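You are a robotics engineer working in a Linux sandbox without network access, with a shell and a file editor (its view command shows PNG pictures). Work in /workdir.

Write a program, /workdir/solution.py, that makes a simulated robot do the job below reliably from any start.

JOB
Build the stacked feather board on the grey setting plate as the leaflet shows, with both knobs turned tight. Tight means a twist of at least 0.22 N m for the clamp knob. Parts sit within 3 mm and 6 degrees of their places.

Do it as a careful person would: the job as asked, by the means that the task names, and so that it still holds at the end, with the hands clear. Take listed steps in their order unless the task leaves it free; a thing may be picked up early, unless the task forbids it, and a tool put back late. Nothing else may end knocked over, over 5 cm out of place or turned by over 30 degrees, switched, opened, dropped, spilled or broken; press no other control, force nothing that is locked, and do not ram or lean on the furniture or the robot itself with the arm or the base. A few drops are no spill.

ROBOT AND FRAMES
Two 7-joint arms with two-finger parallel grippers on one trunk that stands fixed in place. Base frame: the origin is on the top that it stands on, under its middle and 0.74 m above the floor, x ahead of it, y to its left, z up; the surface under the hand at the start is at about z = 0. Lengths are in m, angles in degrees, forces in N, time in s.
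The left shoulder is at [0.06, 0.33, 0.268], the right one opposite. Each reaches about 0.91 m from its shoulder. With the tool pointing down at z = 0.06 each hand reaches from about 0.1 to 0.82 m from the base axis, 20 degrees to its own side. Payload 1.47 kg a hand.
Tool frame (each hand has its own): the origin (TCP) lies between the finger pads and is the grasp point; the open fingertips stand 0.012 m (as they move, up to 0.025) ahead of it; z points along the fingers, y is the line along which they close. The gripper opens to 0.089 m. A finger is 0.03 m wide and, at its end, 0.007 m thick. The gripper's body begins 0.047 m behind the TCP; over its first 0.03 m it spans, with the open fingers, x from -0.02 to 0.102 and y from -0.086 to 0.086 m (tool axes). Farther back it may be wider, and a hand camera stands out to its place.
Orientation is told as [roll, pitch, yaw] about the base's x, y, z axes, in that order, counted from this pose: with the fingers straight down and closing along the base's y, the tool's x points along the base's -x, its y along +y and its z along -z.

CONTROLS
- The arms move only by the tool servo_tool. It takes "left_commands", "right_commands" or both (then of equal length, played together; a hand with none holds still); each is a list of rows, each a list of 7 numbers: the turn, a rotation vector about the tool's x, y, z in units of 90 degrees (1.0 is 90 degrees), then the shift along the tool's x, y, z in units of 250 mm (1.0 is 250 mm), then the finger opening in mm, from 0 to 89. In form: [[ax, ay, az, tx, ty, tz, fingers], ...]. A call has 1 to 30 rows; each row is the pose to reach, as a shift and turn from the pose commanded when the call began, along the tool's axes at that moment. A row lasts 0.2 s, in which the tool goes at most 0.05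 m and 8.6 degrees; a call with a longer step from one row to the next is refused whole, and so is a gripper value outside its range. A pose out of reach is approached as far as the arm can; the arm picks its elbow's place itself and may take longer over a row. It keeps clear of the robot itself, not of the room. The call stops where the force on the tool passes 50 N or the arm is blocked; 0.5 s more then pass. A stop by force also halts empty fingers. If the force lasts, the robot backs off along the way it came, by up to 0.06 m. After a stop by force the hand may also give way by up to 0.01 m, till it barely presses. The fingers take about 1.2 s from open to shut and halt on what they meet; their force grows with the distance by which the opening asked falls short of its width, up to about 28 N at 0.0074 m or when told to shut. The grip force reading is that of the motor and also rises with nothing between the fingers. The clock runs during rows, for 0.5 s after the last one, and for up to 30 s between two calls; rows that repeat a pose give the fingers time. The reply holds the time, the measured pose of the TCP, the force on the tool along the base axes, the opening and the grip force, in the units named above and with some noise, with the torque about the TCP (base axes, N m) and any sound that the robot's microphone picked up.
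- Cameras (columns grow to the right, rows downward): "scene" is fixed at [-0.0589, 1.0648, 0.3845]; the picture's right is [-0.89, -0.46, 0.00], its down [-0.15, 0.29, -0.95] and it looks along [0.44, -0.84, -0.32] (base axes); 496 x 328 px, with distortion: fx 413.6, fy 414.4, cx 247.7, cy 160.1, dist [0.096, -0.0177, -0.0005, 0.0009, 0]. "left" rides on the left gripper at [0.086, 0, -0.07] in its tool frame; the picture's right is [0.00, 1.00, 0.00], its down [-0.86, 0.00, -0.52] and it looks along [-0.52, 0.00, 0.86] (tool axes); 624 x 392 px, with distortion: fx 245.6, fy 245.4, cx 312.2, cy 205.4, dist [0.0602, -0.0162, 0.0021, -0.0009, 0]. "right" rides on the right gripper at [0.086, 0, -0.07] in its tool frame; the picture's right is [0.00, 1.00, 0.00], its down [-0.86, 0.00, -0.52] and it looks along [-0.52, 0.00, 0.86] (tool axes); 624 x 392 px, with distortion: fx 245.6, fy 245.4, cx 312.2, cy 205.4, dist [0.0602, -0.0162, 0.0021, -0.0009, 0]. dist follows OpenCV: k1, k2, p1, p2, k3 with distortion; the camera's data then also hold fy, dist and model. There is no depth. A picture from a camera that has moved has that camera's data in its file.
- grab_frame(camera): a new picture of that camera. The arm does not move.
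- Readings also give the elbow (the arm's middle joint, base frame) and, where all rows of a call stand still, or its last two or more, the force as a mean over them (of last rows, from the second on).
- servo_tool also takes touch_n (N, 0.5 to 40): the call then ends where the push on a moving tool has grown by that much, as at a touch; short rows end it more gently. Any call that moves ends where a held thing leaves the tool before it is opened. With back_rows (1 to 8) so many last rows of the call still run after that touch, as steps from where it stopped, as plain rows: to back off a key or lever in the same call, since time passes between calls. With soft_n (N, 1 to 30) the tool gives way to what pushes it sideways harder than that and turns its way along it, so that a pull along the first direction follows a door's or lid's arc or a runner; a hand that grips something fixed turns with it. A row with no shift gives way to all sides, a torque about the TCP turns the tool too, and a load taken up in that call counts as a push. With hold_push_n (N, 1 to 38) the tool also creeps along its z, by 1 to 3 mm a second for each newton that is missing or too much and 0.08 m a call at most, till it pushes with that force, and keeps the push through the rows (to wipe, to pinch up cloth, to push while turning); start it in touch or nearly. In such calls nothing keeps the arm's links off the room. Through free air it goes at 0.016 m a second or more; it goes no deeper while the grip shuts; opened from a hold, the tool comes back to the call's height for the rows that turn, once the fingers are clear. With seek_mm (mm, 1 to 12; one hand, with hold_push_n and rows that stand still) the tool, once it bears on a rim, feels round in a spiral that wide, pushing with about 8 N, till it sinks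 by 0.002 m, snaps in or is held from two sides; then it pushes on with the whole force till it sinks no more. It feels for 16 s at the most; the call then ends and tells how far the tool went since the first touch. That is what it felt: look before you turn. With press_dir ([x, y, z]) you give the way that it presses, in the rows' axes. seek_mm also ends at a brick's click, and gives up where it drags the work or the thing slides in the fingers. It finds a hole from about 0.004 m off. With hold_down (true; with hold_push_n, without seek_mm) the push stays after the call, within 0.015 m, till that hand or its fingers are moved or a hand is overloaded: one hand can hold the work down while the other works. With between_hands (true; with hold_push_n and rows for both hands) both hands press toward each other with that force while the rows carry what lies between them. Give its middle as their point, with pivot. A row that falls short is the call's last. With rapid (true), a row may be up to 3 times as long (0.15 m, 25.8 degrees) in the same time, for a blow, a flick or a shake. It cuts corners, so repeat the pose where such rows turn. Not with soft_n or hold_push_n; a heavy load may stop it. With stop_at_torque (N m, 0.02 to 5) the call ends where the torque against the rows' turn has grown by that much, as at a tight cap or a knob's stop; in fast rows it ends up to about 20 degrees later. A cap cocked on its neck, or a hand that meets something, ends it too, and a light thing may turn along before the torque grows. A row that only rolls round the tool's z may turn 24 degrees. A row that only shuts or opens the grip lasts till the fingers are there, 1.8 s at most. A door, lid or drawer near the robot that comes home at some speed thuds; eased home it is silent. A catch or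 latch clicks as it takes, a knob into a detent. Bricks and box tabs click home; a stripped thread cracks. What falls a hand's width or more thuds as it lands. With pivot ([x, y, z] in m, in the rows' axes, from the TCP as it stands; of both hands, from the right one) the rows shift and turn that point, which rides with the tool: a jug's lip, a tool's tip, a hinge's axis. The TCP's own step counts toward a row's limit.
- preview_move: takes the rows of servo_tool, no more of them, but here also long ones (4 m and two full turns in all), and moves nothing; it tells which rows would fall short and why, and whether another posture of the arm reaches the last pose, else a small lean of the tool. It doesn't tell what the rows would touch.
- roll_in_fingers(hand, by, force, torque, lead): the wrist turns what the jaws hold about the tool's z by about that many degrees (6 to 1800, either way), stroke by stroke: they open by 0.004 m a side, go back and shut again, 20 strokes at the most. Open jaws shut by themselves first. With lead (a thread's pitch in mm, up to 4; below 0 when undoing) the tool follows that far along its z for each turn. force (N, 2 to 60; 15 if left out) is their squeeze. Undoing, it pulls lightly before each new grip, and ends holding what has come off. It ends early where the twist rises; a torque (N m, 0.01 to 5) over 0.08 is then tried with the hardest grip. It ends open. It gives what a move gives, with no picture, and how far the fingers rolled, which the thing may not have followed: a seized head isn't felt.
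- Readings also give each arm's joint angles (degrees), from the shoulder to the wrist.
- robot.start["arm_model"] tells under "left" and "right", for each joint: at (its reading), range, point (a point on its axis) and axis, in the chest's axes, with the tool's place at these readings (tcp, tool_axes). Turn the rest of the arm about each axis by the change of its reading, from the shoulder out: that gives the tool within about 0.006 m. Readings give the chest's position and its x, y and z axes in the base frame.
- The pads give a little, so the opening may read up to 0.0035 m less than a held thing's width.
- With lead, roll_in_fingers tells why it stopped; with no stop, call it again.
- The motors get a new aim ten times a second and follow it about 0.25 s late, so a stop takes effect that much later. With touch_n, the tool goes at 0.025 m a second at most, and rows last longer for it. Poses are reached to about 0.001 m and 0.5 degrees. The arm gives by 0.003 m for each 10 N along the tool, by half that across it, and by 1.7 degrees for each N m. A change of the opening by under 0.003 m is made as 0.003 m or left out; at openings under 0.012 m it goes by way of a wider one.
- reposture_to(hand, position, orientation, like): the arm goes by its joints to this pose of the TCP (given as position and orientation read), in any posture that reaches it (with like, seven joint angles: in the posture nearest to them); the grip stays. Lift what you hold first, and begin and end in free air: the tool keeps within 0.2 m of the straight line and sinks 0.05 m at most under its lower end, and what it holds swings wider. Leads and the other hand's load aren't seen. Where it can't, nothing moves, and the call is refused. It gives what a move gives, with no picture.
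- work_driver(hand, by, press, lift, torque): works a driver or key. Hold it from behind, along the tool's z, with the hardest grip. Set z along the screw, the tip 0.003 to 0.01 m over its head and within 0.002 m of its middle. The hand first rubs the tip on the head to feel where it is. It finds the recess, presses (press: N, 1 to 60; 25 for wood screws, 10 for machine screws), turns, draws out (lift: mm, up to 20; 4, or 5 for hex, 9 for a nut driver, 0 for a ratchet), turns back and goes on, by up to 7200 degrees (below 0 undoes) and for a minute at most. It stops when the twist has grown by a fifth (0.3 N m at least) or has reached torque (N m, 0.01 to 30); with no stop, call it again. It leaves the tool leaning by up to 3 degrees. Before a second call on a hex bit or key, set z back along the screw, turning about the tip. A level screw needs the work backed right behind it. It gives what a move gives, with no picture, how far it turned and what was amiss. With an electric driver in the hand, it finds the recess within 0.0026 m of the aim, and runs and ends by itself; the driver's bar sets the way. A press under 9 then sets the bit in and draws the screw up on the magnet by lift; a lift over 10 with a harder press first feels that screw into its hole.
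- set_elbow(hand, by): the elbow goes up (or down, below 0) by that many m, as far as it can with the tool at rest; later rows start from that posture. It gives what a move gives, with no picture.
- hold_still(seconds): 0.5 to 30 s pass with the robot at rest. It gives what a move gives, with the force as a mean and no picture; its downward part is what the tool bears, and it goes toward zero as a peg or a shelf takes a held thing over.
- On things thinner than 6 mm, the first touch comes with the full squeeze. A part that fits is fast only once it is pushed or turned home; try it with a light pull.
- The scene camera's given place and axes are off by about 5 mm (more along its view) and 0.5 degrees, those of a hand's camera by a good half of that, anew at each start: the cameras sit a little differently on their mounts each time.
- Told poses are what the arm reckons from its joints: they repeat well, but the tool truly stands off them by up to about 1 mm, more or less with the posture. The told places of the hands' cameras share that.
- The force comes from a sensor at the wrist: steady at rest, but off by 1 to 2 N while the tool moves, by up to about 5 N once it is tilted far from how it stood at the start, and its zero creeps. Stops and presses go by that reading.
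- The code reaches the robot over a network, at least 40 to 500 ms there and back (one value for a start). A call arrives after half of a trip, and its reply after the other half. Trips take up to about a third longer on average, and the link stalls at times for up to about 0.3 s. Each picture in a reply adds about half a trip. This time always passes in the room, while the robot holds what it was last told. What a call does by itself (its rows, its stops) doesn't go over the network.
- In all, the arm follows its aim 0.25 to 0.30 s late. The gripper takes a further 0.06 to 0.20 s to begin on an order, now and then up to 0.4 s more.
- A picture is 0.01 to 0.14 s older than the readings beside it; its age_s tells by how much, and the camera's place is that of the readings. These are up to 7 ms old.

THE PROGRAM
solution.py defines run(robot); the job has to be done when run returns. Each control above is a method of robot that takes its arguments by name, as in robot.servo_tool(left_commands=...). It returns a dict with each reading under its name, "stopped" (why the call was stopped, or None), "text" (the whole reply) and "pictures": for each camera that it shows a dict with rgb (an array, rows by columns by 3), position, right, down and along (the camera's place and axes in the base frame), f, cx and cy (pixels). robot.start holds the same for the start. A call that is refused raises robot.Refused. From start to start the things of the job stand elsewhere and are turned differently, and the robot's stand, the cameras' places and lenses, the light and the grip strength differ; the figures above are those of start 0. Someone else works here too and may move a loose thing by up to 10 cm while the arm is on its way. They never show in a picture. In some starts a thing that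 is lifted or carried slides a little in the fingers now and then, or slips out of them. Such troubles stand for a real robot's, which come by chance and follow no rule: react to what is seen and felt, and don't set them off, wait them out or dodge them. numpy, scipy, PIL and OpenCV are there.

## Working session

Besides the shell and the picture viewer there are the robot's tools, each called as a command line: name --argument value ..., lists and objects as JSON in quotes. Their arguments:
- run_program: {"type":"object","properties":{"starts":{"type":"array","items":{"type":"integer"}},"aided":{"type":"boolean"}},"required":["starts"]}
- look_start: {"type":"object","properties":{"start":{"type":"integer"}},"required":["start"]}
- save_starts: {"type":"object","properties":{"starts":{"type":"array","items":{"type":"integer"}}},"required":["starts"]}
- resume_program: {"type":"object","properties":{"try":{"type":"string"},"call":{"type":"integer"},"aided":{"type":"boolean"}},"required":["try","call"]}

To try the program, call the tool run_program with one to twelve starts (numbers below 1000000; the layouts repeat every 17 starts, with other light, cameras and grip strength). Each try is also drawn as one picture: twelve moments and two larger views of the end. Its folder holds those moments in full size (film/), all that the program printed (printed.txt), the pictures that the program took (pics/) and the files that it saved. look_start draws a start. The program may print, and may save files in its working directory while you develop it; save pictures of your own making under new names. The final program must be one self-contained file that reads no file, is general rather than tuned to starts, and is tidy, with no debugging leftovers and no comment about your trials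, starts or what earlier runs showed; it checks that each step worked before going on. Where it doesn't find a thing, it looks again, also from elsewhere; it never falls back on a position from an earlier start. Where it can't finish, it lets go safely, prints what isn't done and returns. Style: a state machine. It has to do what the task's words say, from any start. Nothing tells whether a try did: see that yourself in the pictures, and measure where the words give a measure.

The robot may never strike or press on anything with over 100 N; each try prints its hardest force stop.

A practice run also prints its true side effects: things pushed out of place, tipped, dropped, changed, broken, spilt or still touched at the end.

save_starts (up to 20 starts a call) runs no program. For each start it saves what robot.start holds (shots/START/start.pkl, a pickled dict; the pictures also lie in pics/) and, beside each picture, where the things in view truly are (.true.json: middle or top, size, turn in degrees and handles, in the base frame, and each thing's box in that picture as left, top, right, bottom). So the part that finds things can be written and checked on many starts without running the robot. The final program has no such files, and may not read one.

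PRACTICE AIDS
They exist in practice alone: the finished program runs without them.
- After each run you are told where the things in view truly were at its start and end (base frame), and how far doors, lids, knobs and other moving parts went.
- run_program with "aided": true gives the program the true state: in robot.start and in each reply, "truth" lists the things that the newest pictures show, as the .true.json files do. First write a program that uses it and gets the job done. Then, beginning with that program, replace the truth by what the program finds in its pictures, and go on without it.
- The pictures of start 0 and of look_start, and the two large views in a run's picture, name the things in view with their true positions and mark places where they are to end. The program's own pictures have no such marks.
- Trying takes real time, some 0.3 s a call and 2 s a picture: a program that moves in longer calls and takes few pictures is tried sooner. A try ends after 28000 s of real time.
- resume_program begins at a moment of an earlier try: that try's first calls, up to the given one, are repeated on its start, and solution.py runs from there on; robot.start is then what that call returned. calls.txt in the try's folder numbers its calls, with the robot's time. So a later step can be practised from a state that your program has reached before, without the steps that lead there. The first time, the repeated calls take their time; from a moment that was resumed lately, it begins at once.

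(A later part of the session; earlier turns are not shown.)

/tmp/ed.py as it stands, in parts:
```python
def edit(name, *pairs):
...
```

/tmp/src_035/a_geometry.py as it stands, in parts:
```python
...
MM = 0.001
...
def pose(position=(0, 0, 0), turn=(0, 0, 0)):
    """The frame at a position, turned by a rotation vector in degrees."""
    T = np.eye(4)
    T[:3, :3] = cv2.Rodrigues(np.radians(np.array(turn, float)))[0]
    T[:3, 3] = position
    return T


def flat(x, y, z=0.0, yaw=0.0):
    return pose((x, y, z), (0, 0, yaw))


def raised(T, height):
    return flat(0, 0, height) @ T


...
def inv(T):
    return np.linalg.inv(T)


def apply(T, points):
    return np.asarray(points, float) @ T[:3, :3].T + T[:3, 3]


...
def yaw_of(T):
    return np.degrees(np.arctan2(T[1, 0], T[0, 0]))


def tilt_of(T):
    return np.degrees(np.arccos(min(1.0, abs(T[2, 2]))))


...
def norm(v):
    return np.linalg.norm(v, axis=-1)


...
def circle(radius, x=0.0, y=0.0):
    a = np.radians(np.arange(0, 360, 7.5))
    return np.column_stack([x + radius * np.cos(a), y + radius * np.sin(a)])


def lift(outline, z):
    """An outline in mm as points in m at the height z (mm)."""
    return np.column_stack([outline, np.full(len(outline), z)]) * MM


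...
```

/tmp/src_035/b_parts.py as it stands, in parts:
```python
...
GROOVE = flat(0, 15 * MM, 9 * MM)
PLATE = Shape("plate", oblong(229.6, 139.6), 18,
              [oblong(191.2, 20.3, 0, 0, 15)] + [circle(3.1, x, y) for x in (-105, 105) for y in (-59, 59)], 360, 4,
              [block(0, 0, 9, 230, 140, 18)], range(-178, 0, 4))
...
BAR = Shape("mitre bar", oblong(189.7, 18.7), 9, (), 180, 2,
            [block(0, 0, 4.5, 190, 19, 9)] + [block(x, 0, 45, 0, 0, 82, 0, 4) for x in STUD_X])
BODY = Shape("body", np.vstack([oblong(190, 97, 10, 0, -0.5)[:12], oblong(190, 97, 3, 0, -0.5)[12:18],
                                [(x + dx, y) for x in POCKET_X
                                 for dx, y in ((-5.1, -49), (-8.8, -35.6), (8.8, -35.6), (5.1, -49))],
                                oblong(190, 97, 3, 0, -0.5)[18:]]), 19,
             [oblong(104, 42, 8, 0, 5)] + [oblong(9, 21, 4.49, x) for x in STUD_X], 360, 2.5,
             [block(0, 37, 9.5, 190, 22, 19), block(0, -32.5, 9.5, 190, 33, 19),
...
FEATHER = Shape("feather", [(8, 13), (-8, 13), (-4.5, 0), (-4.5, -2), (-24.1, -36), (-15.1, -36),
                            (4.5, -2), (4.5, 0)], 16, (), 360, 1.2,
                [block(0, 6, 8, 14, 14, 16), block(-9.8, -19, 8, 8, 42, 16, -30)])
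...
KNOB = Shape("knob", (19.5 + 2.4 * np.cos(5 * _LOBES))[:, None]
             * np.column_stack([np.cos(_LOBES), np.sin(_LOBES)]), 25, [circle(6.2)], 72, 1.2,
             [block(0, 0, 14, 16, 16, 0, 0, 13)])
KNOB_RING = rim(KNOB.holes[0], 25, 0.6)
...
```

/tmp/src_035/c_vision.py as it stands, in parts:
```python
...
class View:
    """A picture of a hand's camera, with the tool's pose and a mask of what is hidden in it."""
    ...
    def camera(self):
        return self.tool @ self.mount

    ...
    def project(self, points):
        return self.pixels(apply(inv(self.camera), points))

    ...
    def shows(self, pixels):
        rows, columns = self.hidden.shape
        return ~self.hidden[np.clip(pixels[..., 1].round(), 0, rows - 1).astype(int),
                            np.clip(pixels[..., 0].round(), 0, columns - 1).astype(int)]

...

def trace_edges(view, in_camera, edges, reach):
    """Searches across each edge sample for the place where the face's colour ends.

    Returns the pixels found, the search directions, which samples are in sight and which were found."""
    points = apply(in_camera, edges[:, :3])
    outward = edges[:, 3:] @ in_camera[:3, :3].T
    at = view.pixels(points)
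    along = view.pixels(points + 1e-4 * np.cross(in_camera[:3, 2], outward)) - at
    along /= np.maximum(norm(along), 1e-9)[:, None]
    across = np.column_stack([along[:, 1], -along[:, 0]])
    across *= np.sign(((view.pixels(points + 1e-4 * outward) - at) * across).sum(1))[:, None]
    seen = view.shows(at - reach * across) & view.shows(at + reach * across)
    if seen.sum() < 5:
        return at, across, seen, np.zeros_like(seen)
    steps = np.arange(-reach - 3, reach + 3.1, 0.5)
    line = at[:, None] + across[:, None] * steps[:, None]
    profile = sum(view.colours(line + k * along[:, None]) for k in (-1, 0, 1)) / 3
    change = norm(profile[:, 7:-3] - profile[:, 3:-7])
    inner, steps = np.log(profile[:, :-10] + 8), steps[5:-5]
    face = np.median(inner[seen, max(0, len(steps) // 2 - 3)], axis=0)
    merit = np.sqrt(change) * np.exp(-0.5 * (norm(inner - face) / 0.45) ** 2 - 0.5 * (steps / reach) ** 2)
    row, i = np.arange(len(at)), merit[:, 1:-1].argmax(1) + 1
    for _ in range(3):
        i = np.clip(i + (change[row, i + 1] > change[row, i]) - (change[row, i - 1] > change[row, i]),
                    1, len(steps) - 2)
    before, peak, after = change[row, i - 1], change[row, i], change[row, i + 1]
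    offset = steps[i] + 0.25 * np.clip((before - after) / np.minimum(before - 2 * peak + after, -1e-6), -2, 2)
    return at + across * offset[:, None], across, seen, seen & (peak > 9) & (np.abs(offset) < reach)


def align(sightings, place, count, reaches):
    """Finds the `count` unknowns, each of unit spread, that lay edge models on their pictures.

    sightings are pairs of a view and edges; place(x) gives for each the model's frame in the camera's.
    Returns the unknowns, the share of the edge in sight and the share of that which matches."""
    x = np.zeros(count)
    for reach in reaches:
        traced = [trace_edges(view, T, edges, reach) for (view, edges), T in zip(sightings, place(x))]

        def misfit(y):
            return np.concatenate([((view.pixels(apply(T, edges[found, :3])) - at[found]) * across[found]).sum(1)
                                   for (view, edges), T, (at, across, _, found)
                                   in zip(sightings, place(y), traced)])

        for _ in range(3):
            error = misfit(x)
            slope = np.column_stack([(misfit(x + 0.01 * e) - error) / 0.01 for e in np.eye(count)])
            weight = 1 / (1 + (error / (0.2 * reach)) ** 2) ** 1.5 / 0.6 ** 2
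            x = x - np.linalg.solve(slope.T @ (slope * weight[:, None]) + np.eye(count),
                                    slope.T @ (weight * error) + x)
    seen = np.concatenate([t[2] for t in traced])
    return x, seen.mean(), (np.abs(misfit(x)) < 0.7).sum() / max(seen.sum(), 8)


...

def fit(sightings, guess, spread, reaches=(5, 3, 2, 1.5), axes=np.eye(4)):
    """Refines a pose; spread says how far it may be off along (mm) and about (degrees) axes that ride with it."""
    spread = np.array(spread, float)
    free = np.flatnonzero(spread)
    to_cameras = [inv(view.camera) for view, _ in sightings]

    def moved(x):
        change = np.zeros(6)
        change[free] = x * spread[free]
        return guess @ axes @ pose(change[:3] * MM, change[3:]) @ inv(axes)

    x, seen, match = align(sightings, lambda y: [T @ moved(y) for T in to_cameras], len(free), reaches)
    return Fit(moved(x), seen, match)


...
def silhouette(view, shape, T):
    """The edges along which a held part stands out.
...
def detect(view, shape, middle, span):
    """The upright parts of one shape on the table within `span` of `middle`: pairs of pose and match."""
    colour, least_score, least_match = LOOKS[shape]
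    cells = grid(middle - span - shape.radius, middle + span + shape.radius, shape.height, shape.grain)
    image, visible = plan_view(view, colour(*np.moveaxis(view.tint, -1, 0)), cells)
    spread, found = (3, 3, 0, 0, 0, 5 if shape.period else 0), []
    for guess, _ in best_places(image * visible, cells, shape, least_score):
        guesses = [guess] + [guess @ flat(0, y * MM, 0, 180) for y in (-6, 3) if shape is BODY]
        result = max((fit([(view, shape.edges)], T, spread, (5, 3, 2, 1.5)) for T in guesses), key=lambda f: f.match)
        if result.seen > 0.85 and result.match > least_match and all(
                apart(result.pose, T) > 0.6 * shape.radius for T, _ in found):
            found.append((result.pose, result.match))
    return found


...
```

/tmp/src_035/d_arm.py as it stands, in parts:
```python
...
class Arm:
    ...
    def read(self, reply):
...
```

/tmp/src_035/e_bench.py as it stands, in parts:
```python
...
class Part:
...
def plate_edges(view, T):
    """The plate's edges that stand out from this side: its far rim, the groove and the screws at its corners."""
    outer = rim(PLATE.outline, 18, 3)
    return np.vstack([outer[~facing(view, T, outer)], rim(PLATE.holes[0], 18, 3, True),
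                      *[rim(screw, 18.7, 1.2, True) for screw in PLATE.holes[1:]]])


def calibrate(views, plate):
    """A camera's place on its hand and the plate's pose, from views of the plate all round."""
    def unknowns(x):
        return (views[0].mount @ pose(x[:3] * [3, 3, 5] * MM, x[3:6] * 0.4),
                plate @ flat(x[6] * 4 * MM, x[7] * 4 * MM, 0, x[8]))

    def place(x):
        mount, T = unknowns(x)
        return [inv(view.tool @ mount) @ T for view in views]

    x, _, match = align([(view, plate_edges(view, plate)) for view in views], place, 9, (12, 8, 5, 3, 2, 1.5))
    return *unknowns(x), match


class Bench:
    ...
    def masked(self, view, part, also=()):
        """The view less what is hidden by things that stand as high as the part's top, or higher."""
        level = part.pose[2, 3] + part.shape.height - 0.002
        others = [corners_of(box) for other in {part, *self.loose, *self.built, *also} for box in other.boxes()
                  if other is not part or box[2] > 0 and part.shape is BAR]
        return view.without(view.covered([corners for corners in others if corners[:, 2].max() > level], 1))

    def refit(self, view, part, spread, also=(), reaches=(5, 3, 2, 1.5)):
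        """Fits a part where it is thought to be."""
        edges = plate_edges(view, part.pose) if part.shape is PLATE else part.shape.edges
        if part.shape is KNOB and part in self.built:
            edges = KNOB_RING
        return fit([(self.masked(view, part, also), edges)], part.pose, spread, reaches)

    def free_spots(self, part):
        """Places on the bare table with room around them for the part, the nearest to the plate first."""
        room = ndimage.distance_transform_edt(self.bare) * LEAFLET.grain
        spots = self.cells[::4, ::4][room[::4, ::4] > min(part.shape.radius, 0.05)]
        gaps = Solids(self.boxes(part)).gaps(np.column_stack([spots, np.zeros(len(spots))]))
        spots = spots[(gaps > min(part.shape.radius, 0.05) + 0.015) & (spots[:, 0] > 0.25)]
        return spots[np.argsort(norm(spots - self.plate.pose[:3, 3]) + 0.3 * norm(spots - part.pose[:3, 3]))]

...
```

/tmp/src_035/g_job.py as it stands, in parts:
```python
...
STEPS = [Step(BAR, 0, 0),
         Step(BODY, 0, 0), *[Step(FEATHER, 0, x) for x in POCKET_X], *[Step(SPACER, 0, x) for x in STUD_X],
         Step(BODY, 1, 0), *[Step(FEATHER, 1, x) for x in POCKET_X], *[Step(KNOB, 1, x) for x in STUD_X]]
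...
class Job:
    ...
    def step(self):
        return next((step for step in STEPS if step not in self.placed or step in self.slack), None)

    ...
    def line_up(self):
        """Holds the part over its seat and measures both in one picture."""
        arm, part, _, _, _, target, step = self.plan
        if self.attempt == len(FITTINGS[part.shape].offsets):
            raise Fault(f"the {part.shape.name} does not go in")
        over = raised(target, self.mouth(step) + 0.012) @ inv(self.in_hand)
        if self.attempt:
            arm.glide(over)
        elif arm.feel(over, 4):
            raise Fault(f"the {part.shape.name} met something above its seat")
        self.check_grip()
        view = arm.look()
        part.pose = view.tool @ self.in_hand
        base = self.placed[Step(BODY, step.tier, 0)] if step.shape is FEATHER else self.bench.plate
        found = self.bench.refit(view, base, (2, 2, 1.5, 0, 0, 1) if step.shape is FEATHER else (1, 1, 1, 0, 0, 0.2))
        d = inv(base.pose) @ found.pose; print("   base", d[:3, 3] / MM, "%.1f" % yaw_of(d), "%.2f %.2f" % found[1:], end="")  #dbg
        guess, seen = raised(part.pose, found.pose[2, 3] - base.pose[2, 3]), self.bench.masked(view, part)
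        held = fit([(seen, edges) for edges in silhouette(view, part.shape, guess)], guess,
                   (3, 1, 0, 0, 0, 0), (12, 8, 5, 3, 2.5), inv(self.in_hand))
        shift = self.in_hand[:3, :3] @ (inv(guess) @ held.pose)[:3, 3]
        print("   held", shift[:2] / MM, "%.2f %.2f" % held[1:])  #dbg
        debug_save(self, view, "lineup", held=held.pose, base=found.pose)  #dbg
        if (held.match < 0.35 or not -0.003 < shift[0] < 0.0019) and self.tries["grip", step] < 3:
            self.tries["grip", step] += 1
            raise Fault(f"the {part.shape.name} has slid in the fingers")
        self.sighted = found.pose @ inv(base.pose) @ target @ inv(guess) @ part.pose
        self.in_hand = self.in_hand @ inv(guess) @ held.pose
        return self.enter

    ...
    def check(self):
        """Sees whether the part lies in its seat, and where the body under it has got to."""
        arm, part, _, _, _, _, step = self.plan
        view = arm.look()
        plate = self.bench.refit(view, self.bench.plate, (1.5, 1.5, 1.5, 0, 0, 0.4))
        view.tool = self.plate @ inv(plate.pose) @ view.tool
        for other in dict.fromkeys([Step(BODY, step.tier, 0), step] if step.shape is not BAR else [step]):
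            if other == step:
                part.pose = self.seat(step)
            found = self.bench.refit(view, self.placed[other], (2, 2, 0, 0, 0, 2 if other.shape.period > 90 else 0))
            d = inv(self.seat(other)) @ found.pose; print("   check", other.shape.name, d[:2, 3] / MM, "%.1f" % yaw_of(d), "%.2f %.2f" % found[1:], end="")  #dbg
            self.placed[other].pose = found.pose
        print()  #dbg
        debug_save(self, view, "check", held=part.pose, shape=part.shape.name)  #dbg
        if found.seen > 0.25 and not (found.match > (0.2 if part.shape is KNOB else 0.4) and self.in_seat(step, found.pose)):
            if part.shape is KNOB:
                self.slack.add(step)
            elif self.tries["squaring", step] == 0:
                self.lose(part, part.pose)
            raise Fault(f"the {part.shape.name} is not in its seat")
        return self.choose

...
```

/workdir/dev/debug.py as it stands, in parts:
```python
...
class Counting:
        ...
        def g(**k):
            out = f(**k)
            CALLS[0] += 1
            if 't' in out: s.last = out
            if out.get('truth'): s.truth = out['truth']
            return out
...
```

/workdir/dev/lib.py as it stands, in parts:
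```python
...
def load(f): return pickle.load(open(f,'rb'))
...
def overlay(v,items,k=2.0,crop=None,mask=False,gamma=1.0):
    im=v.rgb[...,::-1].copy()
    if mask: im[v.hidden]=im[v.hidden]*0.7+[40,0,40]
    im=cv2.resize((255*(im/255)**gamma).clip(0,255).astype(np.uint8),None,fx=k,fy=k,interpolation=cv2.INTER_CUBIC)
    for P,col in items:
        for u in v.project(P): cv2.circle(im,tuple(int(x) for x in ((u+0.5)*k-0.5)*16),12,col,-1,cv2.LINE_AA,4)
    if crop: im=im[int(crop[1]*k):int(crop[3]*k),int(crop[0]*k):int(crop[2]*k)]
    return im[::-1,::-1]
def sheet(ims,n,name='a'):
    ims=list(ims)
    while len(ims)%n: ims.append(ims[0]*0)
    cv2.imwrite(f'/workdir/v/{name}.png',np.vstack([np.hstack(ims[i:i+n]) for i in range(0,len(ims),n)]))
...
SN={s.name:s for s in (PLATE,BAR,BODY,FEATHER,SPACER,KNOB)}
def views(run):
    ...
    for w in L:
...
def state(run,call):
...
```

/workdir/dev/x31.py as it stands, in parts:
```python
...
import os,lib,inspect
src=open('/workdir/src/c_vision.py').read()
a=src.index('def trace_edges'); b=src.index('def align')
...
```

```bash
cd /workdir; cat > /tmp/e1.py <<'E'
exec(open('/workdir/dev/ed.py').read())
edit('c_vision.py',
'''def trace_edges(view, in_camera, edges, reach):
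    """Searches across each edge sample for the place where the face's colour ends.

    Returns''','''def trace_edges(view, in_camera, edges, reach, broad):
    """Searches across each edge sample for the place where the face's colour ends.

    A broad face ends at the first other colour, so that the fringe of its shadow is not taken for it.
    Returns''',
'''    face = np.median(inner[seen, max(0, len(steps) // 2 - 3)], axis=0)
    merit = np.sqrt(change) * np.exp(-0.5 * (norm(inner - face) / 0.45) ** 2 - 0.5 * (steps / reach) ** 2)
''','''    within = max(0, len(steps) // 2 - 3)
    unlike = norm(inner - np.median(inner[seen, within], axis=0))
    if broad:
        unlike[:, within:] = np.maximum.accumulate(unlike[:, within:], axis=1)
    merit = np.sqrt(change) * np.exp(-0.5 * (unlike / 0.45) ** 2 - 0.5 * (steps / reach) ** 2)
''',
'def align(sightings, place, count, reaches):','def align(sightings, place, count, reaches, broad):',
'trace_edges(view, T, edges, reach) for','trace_edges(view, T, edges, reach, broad) for',
'reaches=(5, 3, 2, 1.5), axes=np.eye(4)):','reaches=(5, 3, 2, 1.5), axes=np.eye(4), broad=False):',
'len(free), reaches)','len(free), reaches, broad)')
edit('e_bench.py',
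'''    x, _, match = align([(view, plate_edges(view, plate)) for view in views], place, 9, (12, 8, 5, 3, 2, 1.5))''',
'''    x, _, match = align([(view, plate_edges(view, plate)) for view in views], place, 9, (12, 8, 5, 3, 2, 1.5), BROAD[0])''',
'edges)], part.pose, spread, reaches)','edges)], part.pose, spread, reaches, broad=part.shape is PLATE)')
E
python /tmp/e1.py; cd dev; export OMP_NUM_THREADS=1; cat > x32.py <<'E'
from lib import *
import lib,os
lib.BROAD=[False]
for f in sorted(glob.glob('/workdir/runs/03[456]_start*/cal_*.pkl')):
    vs=[View(d,d['tool'],d['mount'].copy(),89) for d in load(f)]
    c=sorted(int(g.split('_')[-1][:-4]) for g in glob.glob(os.path.dirname(f)+'/state_*.pkl'))[0]; j=state(f.split('/')[-2],c); P=j.plate@flat(0.002,-0.002,0,0.5)
    o=[]
    for b in (False,True):
        lib.BROAD[0]=b; m,p,ma=calibrate(vs,P); o.append((m[:3,3]*1000,p[:2,3]*1000,ma))
    if norm(o[0][0]-o[1][0])>0.3 or abs(o[0][2]-o[1][2])>0.04: print(f[14:],o[0][0]-o[1][0],o[0][1]-o[1][1],'%.2f %.2f'%(o[0][2],o[1][2]))
w=[w for w in views('036_start47') if w['tag']=='check'][0]; v=w['view']; B=state('036_start47',62).bench
B.built=[Part(BAR,w['held'])]; B.loose=[Part(SN[n],T) for n,T in w['loose']]
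v.tool=[x for x in views('036_start47') if x['tag']=='recover'][0]['view'].tool
f=B.refit(v,B.plate,(1.5,1.5,1.5,0,0,0.4)); print((inv(B.plate.pose)@f.pose)[:3,3]*1000,f[1:])
E
time python x32.py; cd ..; ./lg 036_start49 | grep -E "base|enter|lowered|line_up|check" | sed -n '1,70p' | cut -c1-110
```

```text
[ 0.885 -0.958 -0.872] (np.float64(0.5022421524663677), np.float64(0.6785714285714286))
 base [-0.29 0.27 0.11] -0.0 0.41 0.66 held [-0.18 0.1 ] 0.23 1.00
 enter (0, 0) [0.24 0.28 -4.8 ] [-0.1 0. 0.1] False
 check mitre bar [-0.11 -0.24] 0.1 0.94 1.00
 base [-0. 1.14 -0.06] 0.0 0.20 0.58 held [0.89 0.09] 0.54 0.68
 enter (0, 0) [0.95 0.13 0.23] [0.2 0.2 0. ] True
 base [-0. 1.07 -0.19] 0.1 0.21 0.60 held [-0.04 0.02] 0.54 0.69
 enter (0.9, 0) [0.53 -0.15 0.42] [-0.4 0.1 0.1] True
 base [-0. 0.6 -0.21] 0.0 0.20 0.59 held [-0.03 -0.01] 0.54 0.69
 enter (-0.9, 0) [0.28 0.32 -4.01] [-0.5 0.5 0.3] False
 check body [-1.33 -0.11] -0.1 0.87 0.91
 base [0.17 0.25 -0.08] 0.2 0.51 0.85 held [1.64 0.41] 0.84 0.70
 enter (0, 0) [0.26 -0.77 -6.51] [-0.3 -0.3 0.2] False
 lowered [0.06 -0.48 3.8 ] [-0.5 -0.5 1.7] True
 base [0.03 -1.78 0.25] -0.4 0.50 0.86 held [0.07 -0.08] 0.84 0.74
 enter (0, 0) [0.27 0.02 3.95] [0. -0.7 1.4] True
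 base [-0.14 -2.18 0.76] -0.4 0.51 0.86 held [0.27 0.04] 0.83 0.71
 enter (0.7, 0) [-0.26 -0.03 3.73] [0.2 0. 0.7] True
 base [0.33 -2.12 0.2 ] -0.3 0.50 0.88 held [-0.2 0.11] 0.84 0.66
 enter (-0.7, 0) [0.14 0.39 4.1 ] [-0.1 -0.5 0.5] True
 base [0.69 -1.26 -0.2 ] -0.3 0.51 0.84 held [-0.18 0.01] 0.84 0.66
 enter (0, 0.7) [-0.29 -0.38 -6.32] [0.2 0.3 0.7] False
 lowered [0.57 -0.49 3.9 ] [-0.3 0. 1.6] True
 base [0.36 -1.79 0.76] -1.0 0.50 0.37 held [0.35 -0.13] 0.83 0.75
 enter (0, -0.7) [-0. 0.63 4.02] [0.2 -0.2 0.8] True
line_up: the feather does not go in
 base [0.39 -1.5 1.1 ] -1.0 0.52 0.40 held [0.73 0.17] 0.81 0.86
 enter (0, 0) [0.38 0.83 0.21] [-0.2 0.4 0.6] True
 base [0.38 -2.14 0.37] -1.0 0.51 0.40 held [-0.27 0.02] 0.81 0.73
 enter (0, 0) [0.25 0.45 0.01] [0. 0.2 0.6] True
 base [0.54 -1.65 1.02] -1.1 0.51 0.39 held [0.25 -0.01] 0.81 0.84
 enter (0.7, 0) [-0.08 0.61 0.01] [-0.3 0. 0.9] True
 base [0.52 -1.92 0.86] -1.0 0.51 0.39 held [-0.04 0.03] 0.81 0.84
 enter (-0.7, 0) [-0.01 0.68 0.15] [0. 0. 0.8] True
 base [0.96 -2.54 -0.31] -1.0 0.51 0.39 held [-0.5 0.02] 0.81 0.75
 enter (0, 0.7) [0.04 -0.13 0.04] [0.1 0.2 1. ] True
 base [0.76 -1.38 0.68] -1.0 0.52 0.39 held [0.41 -0.06] 0.81 0.80
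 enter (0, -0.7) [0.27 0.5 -0.06] [-0.2 0.1 0.6] True
line_up: the feather does not go in
 base [0.28 -1.83 0.9 ] -1.0 0.51 0.39 held [0.39 0.14] 0.81 0.80
 enter (0, 0) [0.05 0.2 -0.09] [-0.3 0. 0.5] True
 base [0.21 -1.71 1.59] -1.0 0.52 0.40 held [0.32 0.01] 0.81 0.88
 enter (0, 0) [0.05 0.33 0.04] [0.1 0.1 0.1] True
 base [0.59 -1.53 0.67] -1.0 0.51 0.37 held [-0.39 0.04] 0.81 0.76
 enter (0.7, 0) [-0.17 0.85 -0.36] [0.1 0.4 1.1] True
 base [0.81 -1.73 0.68] -1.0 0.51 0.41 held [0.01 0.01] 0.81 0.76
 enter (-0.7, 0) [0.57 0.25 -0.11] [0.1 0. 1.1] True
 base [0.71 -1.38 0.77] -1.0 0.52 0.39 held [-0. -0.05] 0.81 0.80
 enter (0, 0.7) [0.48 -0.25 -0.01] [-0.1 0.2 0.8] True
 base [0.28 -1.15 0.67] -1.0 0.51 0.39 held [-0.02 0.04] 0.81 0.76
 enter (0, -0.7) [0.36 0.61 -0.21] [-0.3 0. 1.4] True
line_up: the feather does not go in
 base [0.53 -1.5 0.64] -1.0 0.51 0.39 held [0.78 0.16] 0.81 0.82
 enter (0, 0) [0.07 0.05 0.14] [0.1 0. 0.8] True
 base [0.54 -1.69 0.96] -1.0 0.50 0.39 held [0.13 -0. ] 0.81 0.86
 enter (0, 0) [-0.03 0.32 0.14] [-0.4 0.2 0.9] True
 base [0.45 -1.47 0.76] -1.0 0.51 0.41 held [-0.08 0. ] 0.81 0.82
 enter (0.7, 0) [-0.01 0.44 0.14] [0.2 0.3 1. ] True
 base [0.98 -1.43 0.76] -1.0 0.51 0.40 held [-0.01 -0.03] 0.81 0.86
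 enter (-0.7, 0) [0.28 0.24 0.14] [-0.2 0.2 0.8] True
 base [0.54 -1.7 -0.32] -1.0 0.51 0.39 held [-0.44 0.06] 0.83 0.71
 enter (0, 0.7) [0.24 0.31 0.29] [0.1 0.4 0.9] True
 base [0.39 -1.61 0.65] -1.0 0.51 0.40 held [0.42 -0.02] 0.81 0.82
 enter (0, -0.7) [0.27 0.34 0.1 ] [0. -0.1 1. ] True
line_up: the feather does not go in
 base [0.58 -1.43 0.92] -1.0 0.51 0.39 held [0.38 0.17] 0.79 0.88
 enter (0, 0) [0.26 0.56 0.2 ] [0.1 -0.4 0.5] True
 base [0.77 -1.58 0.47] -1.0 0.51 0.38 held [-0.17 0.04] 0.81 0.75
 enter (0, 0) [0.06 0.52 0.1 ] [-0.3 0.1 0.7] True
 base [0.69 -1.68 0.46] -1.0 0.50 0.39 held [-0.02 -0.02] 0.81 0.75
 enter (0.7, 0) [0.36 -0.07 0.1 ] [-0.2 0.2 0.7] True
real	0m32.276s
user	0m30.303s
sys	0m0.562s
```

```bash
cd /workdir; sed -i 's/BROAD\[0\]/True/' src/e_bench.py; cd dev; export OMP_NUM_THREADS=1; cat > x33.py <<'E'
from lib import *
import os
n=0
for run in sorted(glob.glob('/workdir/runs/03[456]_start*')):
    r=os.path.basename(run); L=views(r); k=0
    c=sorted(int(f.split('_')[-1][:-4]) for f in glob.glob(run+'/state_*.pkl'))[0]; B=state(r,c).bench
    for w in L:
        if w['tag']!='lineup' or STEPS[w['step']].shape is not FEATHER: continue
        st=STEPS[w['step']]; v=w['view']; n+=1
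        B.built=[Part(SN[n],T) for n,T in w['built']]; B.loose=[Part(SN[n],T) for n,T in w['loose']]
        b=[q for q in B.built if q.shape is BODY][st.tier]; s=[(B.masked(v,b),BODY.edges)]
        f0=fit(s,b.pose,(2,2,1.5,0,0,1))
        if f0.match<0.65:
            k+=1
            if k>4: continue
            fs=[fit(s,b.pose@flat(0,y*MM,0,a),(2,2,1.5,0,0,1)) for y in (-3,0,3) for a in (-2,0,2)]
            f=max(fs,key=lambda f:f.match); fw=fit(s,b.pose,(2,3,1,0,0,2),(9,7,5,3,2,1.5))
            d=lambda f:((inv(b.pose)@f.pose)[:3,3].round(4)*1000,round(yaw_of(inv(b.pose)@f.pose),1),round(f.match,2))
            print(r,w['step'],w['call'],*d(f0),'|',*d(f),sum(g.match>f.match-0.1 for g in fs),'|',*d(fw))
print(n)
E
python x33.py | sed 's/np.float64//g'
```

```text
034_start10 5 200 [-0.9  0.1  0.7] -0.8 0.42 | [-1.  -3.3  0.7] -0.8 0.92 3 | [-1.  -3.3  0.7] -0.8 0.92
034_start10 5 203 [-0.  -0.3  0.2] -1.0 0.44 | [-0.2 -3.6  0.2] -0.8 0.93 3 | [-0.  -0.2  0.2] -0.9 0.45
034_start10 5 229 [0.  0.1 0.8] 0.3 0.34 | [-0.4 -3.   0.3] -0.7 0.94 3 | [-0.4 -3.   0.2] -0.8 0.94
034_start10 5 237 [-0.3  0.1  0.2] -0.8 0.44 | [-0.4 -3.2  0.2] -0.8 0.94 3 | [-0.4  0.3  0.3] -0.2 0.37
034_start3 2 396 [-0.4 -0.8  0.8] 0.6 0.57 | [-0.4 -0.8  0.8] 0.6 0.57 2 | [-0.3 -0.7  1.3] 0.6 0.54
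034_start3 2 401 [-0.3 -0.9  1.4] 0.9 0.57 | [-0.3 -0.9  1.4] 0.9 0.57 3 | [-0.3 -0.9  1.4] 0.9 0.57
034_start3 3 443 [-0.1  0.5  0.2] 0.2 0.53 | [-0.1  0.5  0.2] 0.2 0.53 2 | [-1.3  1.5  2.9] 0.2 0.47
034_start3 4 467 [-0.1  0.   0.8] 0.2 0.52 | [0.2 0.  0.8] 0.3 0.54 2 | [-1.   0.7  3.1] -0.1 0.5
035_start13 10 360 [0.7 1.2 2.1] -0.1 0.31 | [ 2.3  0.3 -1.4] -0.1 0.71 3 | [ 2.2 -0.  -1.5] -0.2 0.72
035_start35 11 354 [ 0.6 -0.1 -0.4] -0.1 0.62 | [ 0.7  0.1 -0.2] -0.3 0.64 3 | [ 0.6 -0.1 -0.4] -0.1 0.61
036_start44 14 718 [0.9 0.1 0.4] -0.9 0.28 | [0.5 2.5 0.4] 0.9 0.82 4 | [0.6 2.3 0.4] 0.6 0.79
036_start49 2 213 [ 0.4 -1.8  0.8] -1.0 0.37 | [ 0.3 -2.7  0.2] -0.4 0.84 4 | [ 0.3 -2.7  0.1] -0.4 0.84
036_start49 2 247 [ 0.4 -1.5  1.1] -1.0 0.4 | [-0.1 -5.1  0.4] -1.3 0.86 3 | [-0.1 -5.   0.4] -1.3 0.86
036_start49 2 258 [ 0.4 -2.1  0.4] -1.0 0.4 | [-0.1 -5.5 -0.3] -1.3 0.86 1 | [-0.1 -5.5 -0.3] -1.3 0.86
036_start49 2 262 [ 0.5 -1.6  1. ] -1.1 0.39 | [ 0.  -5.1  0.3] -1.3 0.87 2 | [ 0.  -5.1  0.3] -1.3 0.87
496
```

```bash
cd /workdir; grep -n "also" src/*.py | cut -c1-160; cd dev; export OMP_NUM_THREADS=1; cat > x34.py <<'E'
# held feather: true place in the tool's frame against the planned one, and what a fit with z free says
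from lib import *
import os
rows=[]
for run in sorted(glob.glob('/workdir/runs/03[0-6]_start*')):
    r=os.path.basename(run)
    try: L=views(r)
    except Exception: continue
    c=sorted(int(f.split('_')[-1][:-4]) for f in glob.glob(run+'/state_*.pkl'))[0]; B=state(r,c).bench; last=None
    for w in L:
        first=w['tag']=='lineup' and last!='lineup'; last=w['tag']
        if not first or STEPS[w['step']].shape is not FEATHER or not w['truth']: continue
        v=w['view']; T=w['tool']@w['in_hand']; c=apply(T,(-0.008,-0.0115,0.008))
        t=min([t for t in w['truth'] if t['name']=='feather'],key=lambda t:norm(np.array(t['centre'])-c),default=None)
        if t is None or norm(np.array(t['centre'])-c)>0.012: continue
        d=w['tool'][:3,:3].T@(np.array(t['centre'])-c)*1000
        B.built=[Part(SN[n],T) for n,T in w['built']]; B.loose=[]; p=Part(FEATHER,T); m=B.masked(v,p)
        s=[(m,e) for e in silhouette(v,FEATHER,T)]
        o=[]
        for sp in ((3,1,0,0,0,0),(3,1,3,0,0,0)):
            f=fit(s,T,sp,(12,8,5,3,2.5),inv(w['in_hand'])); o+=[*(w['in_hand'][:3,:3]@(inv(T)@f.pose)[:3,3]*1000),f.match]
        rows.append((r,w['call'],tilt_of(w['tool']),*d,t['tilt'],*o))
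pickle.dump(rows,open('/tmp/x34.pkl','wb'))
A=np.array([r[2:] for r in rows]); print(len(A)); ok=A[:,3]<1.3
print('normal mean',A[ok].mean(0).round(2)); print('normal sd  ',A[ok].std(0).round(2))
for r,a in zip(rows,A):
    if a[3]>1.3 or abs(a[5])>1 or a[4]>2: print(r[:2],a.round(1))
E
python x34.py
```

```text
src/e_bench.py:131:    def masked(self, view, part, also=()):
src/e_bench.py:134:        others = [corners_of(box) for other in {part, *self.loose, *self.built, *also} for box in other.boxes()
src/e_bench.py:138:    def refit(self, view, part, spread, also=(), reaches=(5, 3, 2, 1.5)):
src/e_bench.py:143:        return fit([(self.masked(view, part, also), edges)], part.pose, spread, reaches, broad=part.shape is PLATE)
436
normal mean [ 1.17  0.37  0.24 -0.11  0.06  0.32  0.28  0.    0.78  1.15  0.34 -1.69  0.88]
normal sd   [3.26 0.58 0.38 0.36 0.31 0.46 0.32 0.   0.07 0.69 0.38 1.07 0.08]
('033_start18', 356) [ 0.1  0.8 -0.4  0.3  0.   1.2  0.   0.   0.8  2.1  0.1 -1.8  0.9]
('033_start18', 379) [0.2 0.7 0.6 1.6 2.  1.9 0.3 0.  0.8 1.3 0.1 1.1 0.9]
('033_start18', 405) [ 0.3  2.3  0.  -0.   1.   1.2  0.6  0.   0.8  2.2  0.6 -2.1  0.9]
('033_start18', 453) [ 0.2  1.1 -0.1  0.8  0.   1.1  0.5  0.   0.8  2.1  0.6 -2.2  1. ]
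('033_start21', 132) [ 0.1 -0.4  0.7  1.9  3.   1.1  0.4 -0.   0.7  0.3  0.3  1.7  0.9]
('033_start21', 469) [ 0.1  0.7  0.5  4.3  7.   2.8  0.7 -0.   0.7  4.   0.7 -2.9  0.7]
('033_start6', 186) [ 0.3  0.4 -0.3 -0.9  0.   1.4 -0.1  0.   0.7  2.5  0.2 -2.2  0.9]
('033_start8', 178) [ 0.1 -0.5  0.1  1.5  3.   0.8  0.6 -0.   0.9 -0.2  0.3  2.1  0.9]
('034_start10', 167) [ 0.3 -0.6 -0.   2.   3.   1.4  0.8 -0.   0.7 -0.1  0.7  3.   0.9]
('034_start10', 421) [ 0.4  0.4  0.5  2.6  4.   2.1  0.9  0.   0.7  3.1  0.7 -2.4  0.8]
('034_start10', 450) [ 0.3 -0.8  0.2  1.1  2.   1.4  0.9  0.   0.8  0.4  0.7  1.8  0.9]
('034_start10', 733) [ 0.1  0.3  0.   2.   3.   1.9  0.9  0.   0.7  3.5  0.7 -3.5  0.7]
('034_start12', 201) [12.1  1.1 -0.2  0.8  3.   1.4  0.1  0.   0.7  0.8 -0.   1.3  0.7]
('034_start12', 260) [12.1  1.3 -0.4  1.3  3.   1.9 -0.1 -0.   0.6  1.6 -0.1  0.6  0.7]
('034_start15', 191) [ 0.2  1.8 -0.6  0.1  2.   1.4  0.5  0.   1.   1.6  0.6 -0.5  0.9]
('034_start3', 443) [ 0.2  1.2  0.5 -0.6  0.   1.1  0.5  0.   0.8  2.1  0.5 -2.2  1. ]
('034_start4', 214) [ 0.3  0.8  0.3 -0.3  0.   1.2 -0.1  0.   0.7  2.1 -0.  -1.9  0.9]
('034_start7', 117) [ 0.3  0.4 -0.  -0.2  0.   1.5  0.2  0.   0.9  2.2  0.4 -1.4  0.9]
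('034_start7', 238) [ 0.2  0.9  0.3  0.   0.   1.2  0.3 -0.   0.8  2.1  0.4 -1.7  0.9]
('035_start2', 113) [ 0.   0.3  0.1 -0.4  0.   1.2 -0.1  0.   0.9  1.8  0.1 -1.1  0.9]
('035_start2', 136) [ 0.1  0.8  0.1  0.1  0.   1.1 -0.   0.   0.9  1.8  0.1 -1.3  0.9]
('035_start2', 163) [ 0.1  0.3 -0.8  0.4  0.   1.5 -0.1  0.   0.9  2.1  0.1 -1.1  0.9]
('035_start2', 190) [ 0.1  0.3 -0.3  0.1  0.   1.2 -0.1  0.   0.9  2.   0.1 -1.4  0.9]
('035_start2', 511) [0.3 0.5 0.3 2.  3.  2.3 0.2 0.  0.7 0.9 0.1 3.1 0.9]
('035_start2', 536) [ 0.1  0.1  0.1  0.2  0.   1.3 -0.   0.   0.8  2.2  0.1 -1.6  0.9]
('035_start2', 578) [ 0.2 -0.  -0.2  0.2  0.   1.5 -0.   0.   0.9  2.   0.1 -0.9  0.9]
('035_start2', 620) [ 0.3  0.3 -0.6 -0.6  0.   1.2  0.  -0.   0.8  2.1  0.2 -1.8  0.9]
('035_start27', 107) [ 0.2  0.9  0.1  0.1  0.   1.   0.6  0.   0.8  1.9  0.8 -1.6  0.9]
('035_start27', 156) [ 0.2  0.9 -0.4 -0.7  0.   1.2  0.6  0.   0.7  2.3  0.7 -2.2  0.9]
('035_start27', 203) [ 0.3  1.4 -0.2 -0.3  0.   1.1  0.5  0.   0.7  2.1  0.7 -1.8  0.9]
('035_start27', 347) [ 0.3  1.1 -0.2  0.2  0.   1.3  0.6  0.   0.7  0.3 -0.   1.3  0.7]
('035_start31', 130) [ 0.1  1.5 -0.2 -0.1  0.   1.   0.6  0.   0.8  2.6  0.6 -3.4  1. ]
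('035_start31', 501) [ 0.1  1.2  0.3  0.1  0.   1.3  0.3  0.   0.7  2.5  0.4 -2.3  0.9]
('035_start33', 328) [ 0.3  1.4 -0.1  0.2  0.   1.1  0.2  0.   0.9  1.7  0.4 -1.   0.9]
('035_start33', 352) [ 0.5  1.7  0.9  0.3  0.   1.3  0.2  0.   0.8  1.9  0.4 -1.2  1. ]
('035_start34', 207) [ 0.1  0.6 -0.2  0.9  2.   1.1  0.3  0.   0.9  1.1  0.3  0.   0.9]
('035_start8', 322) [ 0.3  0.7 -0.4  0.7  2.   1.6  0.6  0.   0.8  0.8  0.4  1.5  0.9]
('036_start40', 257) [11.9  1.5 -0.1 -0.5  0.   1.4  0.3  0.   0.7  1.2  0.3  0.5  0.7]
('036_start40', 689) [12.1  0.1  0.   1.6  3.   1.  -0.7  0.   0.6 -1.  -0.5  4.2  0.8]
('036_start42', 125) [ 0.1  0.3  0.1 -0.   0.   1.1  0.   0.   0.9  1.8  0.1 -1.3  1. ]
('036_start42', 555) [ 0.1  0.6  0.4  0.1  0.   1.   0.   0.   0.8  1.5  0.1 -0.9  0.9]
('036_start43', 120) [ 0.2  0.9  0.5  2.2  3.   1.4  1.   0.   0.8 -0.1  0.6  2.8  0.8]
('036_start43', 194) [ 0.2  1.3 -0.1  1.6  3.   1.3  0.8 -0.   0.6  1.2  0.5 -0.3  0.7]
('036_start44', 102) [ 0.2  0.7  0.1 -0.4  0.   1.1  0.6  0.   0.8  1.9  0.8 -1.4  0.9]
('036_start45', 147) [ 0.2  1.5 -0.4  0.2  0.   1.2 -0.3  0.   0.8  2.  -0.2 -1.6  0.9]
('036_start49', 173) [ 0.2  0.9  0.   1.6  4.   1.7  0.4  0.   0.7 -0.   0.3  3.7  0.9]
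('036_start49', 793) [0.  0.5 0.4 1.4 3.  1.6 0.5 0.  0.9 0.7 0.3 1.6 0.9]
('036_start49', 891) [ 0.3 -0.6  0.5  1.3  3.   1.1  0.5  0.   0.7 -0.3  0.4  3.   0.9]
('036_start49', 1015) [ 0.1  0.3  0.8  2.1  3.   2.1  0.5  0.   0.7  4.1  0.5 -4.7  0.7]
('036_start49', 1230) [ 0.1  0.2  1.2  3.1  5.   2.1  0.5  0.   0.7  2.6  0.4 -1.1  0.7]
```

```bash
cd /workdir; cat > /tmp/e2.py <<'E'
exec(open('/workdir/dev/ed.py').read())
edit('e_bench.py',
'def masked(self, view, part, also=()):','def masked(self, view, part):',
'*self.built, *also}','*self.built}',
('    def refit(self, view, part, spread, also=()','    def free_spots'),
'''    def refit(self, view, part, spread, reaches=(5, 3, 2, 1.5)):
        """Fits a part where it is thought to be; a body on the studs may have been pushed along its slots."""
        built = part in self.built
        sightings = [(self.masked(view, part), KNOB_RING if built and part.shape is KNOB else part.shape.edges)]
        fits = [fit(sightings, part.pose, spread, reaches)]
        if built and part.shape is BODY and fits[0].match < 0.65:
            middle = raised(self.plate.pose @ GROOVE, part.pose[2, 3] - GROOVE[2, 3])
            fits += [fit(sightings, middle @ flat(0, y * MM, 0, yaw), spread, reaches)
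                     for y in (-4.5, -1.5, 1.5, 4.5) for yaw in (-2, 0, 2)]
        return max(fits, key=lambda result: result.match)

    def refit_plate(self, view):
        """Fits the plate, which shows how far the tool stands off its told pose; that is seldom far."""
        T = self.plate.pose
        fits = [fit([(self.masked(view, self.plate), plate_edges(view, T))], T, (1.2, 1.2, 1.2, 0, 0, 0.3),
                    (reach, 3, 2, 1.5), broad=True) for reach in (5, 3)]
        return max(fits, key=lambda result: result.match - 0.1 * norm(result.pose[:3, 3] - T[:3, 3]) / MM)

''')
edit('c_vision.py', '(3, 3, 0, 0, 0, 5 if','(3, 3, 0, 0, 0, 5 if')
edit('g_job.py',
'''        found = self.bench.refit(view, base, (2, 2, 1.5, 0, 0, 1) if step.shape is FEATHER else (1, 1, 1, 0, 0, 0.2))
''','''        found = self.bench.refit(view, base, (2, 2, 1.5, 0, 0, 1)) if step.shape is FEATHER else self.bench.refit_plate(view)
''',
'''        plate = self.bench.refit(view, self.bench.plate, (1.5, 1.5, 1.5, 0, 0, 0.4))
        view.tool = self.plate @ inv(plate.pose) @ view.tool
''','''        view.tool = self.plate @ inv(self.bench.refit_plate(view).pose) @ view.tool
''')
E
python /tmp/e2.py; for s in 38 40 43; do echo == $s; grep -n "DROP" runs/036_start$s/log.txt | tail -2; n=$(grep -n "DROP" runs/036_start$s/log.txt | tail -1 | cut -d: -f1); tail -n +$((n-4)) runs/036_start$s/log.txt | grep -v "^   see" | cut -c1-150 | sed 's/  */ /g' | head -32 | tr '\n' ';' ; echo; done
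```

```text
== 38
149:DROP feather (1, 40.0) 0.19 [-0.01 -0.42  0.18]
170:DROP feather (1, 72.0) 0.83 [-0.06 -0.08  0.17]
[choose call 586 t 876]; (1, 72.0) feather [280. -60.] left [ 63. 2. 0. 124. -0. 53. 122.] gap 20 lean 0 0 ; close [ 0.49 -0.36] 0.0 1.00 0.79; gap 8.1 7.8 True [-0.29 -0.51 0.24];DROP feather (1, 72.0) 0.83 [-0.06 -0.08 0.17];carry: test drop;[recover call 600 t 893];[choose call 603 t 894]; fallen [0.22];[choose call 610 t 907];[choose call 610 t 907]; fallen [];[choose call 616 t 922]; fallen [0.2, 0.25];[choose call 622 t 936]; fallen [];[choose call 628 t 952]; fallen [0.2];[choose call 634 t 966]; fallen [];[choose call 640 t 981]; fallen [];[choose call 648 t 997]; fallen [];[choose call 656 t 1014]; fallen [];[choose call 664 t 1030]; fallen [];[choose call 671 t 1044]; fallen [];[choose call 677 t 1058]; fallen [0.15, 0.13];
== 40
119:DROP spacer (0, 78.0) 0.50 [-0.   -0.12  0.17]
164:DROP feather (1, -56.0) 0.10 [0.18 0.2  0.18]
[choose call 544 t 807]; (1, -56.0) feather [481. 479.] left [-20. 2. -2. 125. 13. 59. 60.] gap 19 lean 12 12 ; close [-0.21 0.01] -0.0 1.00 0.99; gap 8.1 7.8 True [ 0.55 0.36 -0.04];DROP feather (1, -56.0) 0.10 [0.18 0.2 0.18];carry: test drop;[recover call 558 t 822];[choose call 561 t 823]; fallen [0.59]; fallen [0.51, 0.51]; lies [437.76 507.18 7.99] [ 0. -0. 1.] [([0.438, 0.509, 0.008], 180)];[choose call 574 t 850]; fallen [];[choose call 580 t 865]; None fallen feather [441. 496.] left [ -9. 48. -19. 67. 1. 124. 165.] gap 23 lean 58 34 ; gap 58.3 58.5 True [0.41 0.01 0.58]; set down [0.54 0.35 0.96] True gap 58.3;[choose call 597 t 892]; fallen [0.8]; fallen [0.67, 0.67]; lies [316.46 389.21 8.11] [-0.95 0.31 0. ] [([0.317, 0.386, 0.008], 90)];[choose call 610 t 917]; fallen [];[choose call 616 t 932]; None fallen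 feather [322. 402.] left [ -53. -5. -2. 144. 38. 89. -151.] gap 25 lean 58 52 ; gap 16.1 16 True [ 0.42 0.08 -0.16]; set down [0.45 0.16 1.18] True gap 16.1;[choose call 633 t 963]; fallen [0.66]; fallen [0.6, 0.6]; lies [327.84 403.87 5.57] [ 0.87 -0.5 -0. ] [([0.328, 0.403, 0.006], 90)];[choose call 646 t 990];
== 43
190:DROP spacer (0, 78.0) 0.06 [ 0.11 -0.02  0.17]
223:DROP feather (1, -24.0) 0.88 [-0.04  0.    0.17]
[choose call 705 t 1066]; (1, -24.0) feather [300. 380.] left [ -6. -46. 0. 164. 0. 62. 84.] gap 19 lean 0 0 ; close [0.14 0.41] -0.2 1.00 0.85; gap 8.1 7.8 True [ 0.13 -0.38 0.24];DROP feather (1, -24.0) 0.88 [-0.04 0. 0.17];carry: test drop;[recover call 719 t 1089];[choose call 722 t 1090]; None feather [252. 454.] left [-76. -44. 41. 154. 19. 76. 141.] gap 11 lean 15 15 ; close [ 0.17 -0.45] 0.0 1.00 0.79; gap 30.7 53 False [-3.72 -2.07 0.53];take: the left hand was stopped (stopped in row 5 (left hand): the held thing left the tool; the commanded pose is now the measured one);[recover call 734 t 1109];[choose call 738 t 1112]; fallen [0.45, -0.19]; fallen [0.41, 0.41]; lies [219.72 461.99 5.57] [ 0.87 -0.5 0. ] [([0.221, 0.462, 0.006], 90)];[choose call 751 t 1143]; None fallen feather [207. 456.] left [-26. -33. 1. 156. -15. 81. 151.] gap 11 lean 28 28 ; gap 15.9 16 True [-0.41 -0.37 0.09]; set down [0.12 0.07 0.09] True gap 15.9;[choose call 768 t 1171]; fallen [0.79]; fallen [0.75, 0.75]; lies [301.29 365.92 5.57] [ 0.87 -0.5 0. ] [([0.301, 0.364, 0.006], 90)];[choose call 781 t 1200]; None fallen feather [300. 380.] left [ 44. 11. -34. 126. -14. 100. 162.] gap 23 lean 58 32 ; gap 58.3 58.5 True [-0.14 0.21 -0.12]; set down [-0.14 0.19 0.57] True gap 58.3;[choose call 801 t 1235]; (1, -24.0) feather [302. 379.] left [ -8. -38. 0. 160. 0. 58. 141.]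 gap 36 lean 0 0 ; close [0.48 0.05] -0.3 1.00 0.98;
```

```bash
cd /workdir/dev; export OMP_NUM_THREADS=1; cat > x35.py <<'E'
from lib import *
ims=[]
for r,p in (('036_start38',(0.092,0.011,0.008)),('036_start43',(0.109,0.324,0.008)),('036_start40',(-0.062,0.079,0.008))):
    L=[w for w in views(r) if w['tag']=='hunt' and w['call']>600]
    ok=[w for w in L if w['view'].shows(w['view'].project(np.array([p])))[0]]
    ok.sort(key=lambda w:norm(w['view'].camera[:3,3]-p))
    print(r,[(w['call'],w['place'].round(2).tolist(),round(norm(w['view'].camera[:3,3]-p),2)) for w in ok[:7]])
    for w in ok[:3]:
        im=np.ascontiguousarray(overlay(w['view'],[(np.array(p)+lift(circle(40),0),(0,0,255))],0.85,None,True,0.8)); ims.append(im)
sheet(ims,3)
E
python x35.py | sed 's/np.float64//g'; cd ..; for r in 029 030 031 032 033 035; do echo -n "$r: $(ls -d runs/${r}_* 2>/dev/null| wc -l) starts; "; grep -l DROP runs/${r}_*/log.txt | wc -l; grep -hE "^(carry|line_up|lower|take|enter): .*(not between|left the tool)" runs/${r}_*/log.txt | cut -c1-60 | sort | uniq -c; done
```

```text
036_start38 [(622, [0.22, 0.12], (0.33)), (706, [0.22, 0.12], (0.33)), (718, [0.22, -0.1], (0.33)), (634, [0.22, -0.1], (0.33)), (610, [0.28, 0.04], (0.36)), (610, [0.28, 0.04], (0.36)), (718, [0.22, -0.1], (0.37))]
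036_start43 [(965, [0.22, 0.35], (0.28)), (1041, [0.22, 0.35], (0.28)), (965, [0.22, 0.35], (0.28)), (1041, [0.22, 0.35], (0.28)), (850, [0.28, 0.36], (0.3)), (850, [0.28, 0.36], (0.3)), (775, [0.3, 0.38], (0.31))]
036_start40 [(913, [0.22, -0.0], (0.42)), (834, [0.22, -0.0], (0.42)), (901, [0.22, 0.22], (0.45)), (822, [0.22, 0.22], (0.45)), (822, [0.22, 0.22], (0.45)), (901, [0.22, 0.22], (0.45)), (847, [0.22, 0.44], (0.6))]
029: 1 starts; 0
030: 1 starts; 0
      1 carry: the left hand was stopped (stopped in row 7 (left han
031: 1 starts; 0
      6 take: the left hand was stopped (stopped in row 3 (left hand
032: 1 starts; 0
      1 carry: the left arm was stopped (stopped (left hand): the he
      1 take: the knob is not between the fingers
      1 take: the left hand was stopped (stopped in row 7 (left hand
033: 12 starts; 0
      3 carry: the left arm was stopped (stopped (left hand): the he
      1 take: the left hand was stopped (stopped in row 8 (left hand
035: 12 starts; 0
      3 carry: the left arm was stopped (stopped (left hand): the he
      1 carry: the right arm was stopped (stopped (right hand): the 
      1 take: the feather is not between the fingers
      2 take: the left hand was stopped (stopped in row 5 (left hand
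      1 take: the left hand was stopped (stopped in row 6 (left hand
      2 take: the left hand was stopped (stopped in row 8 (left hand
```

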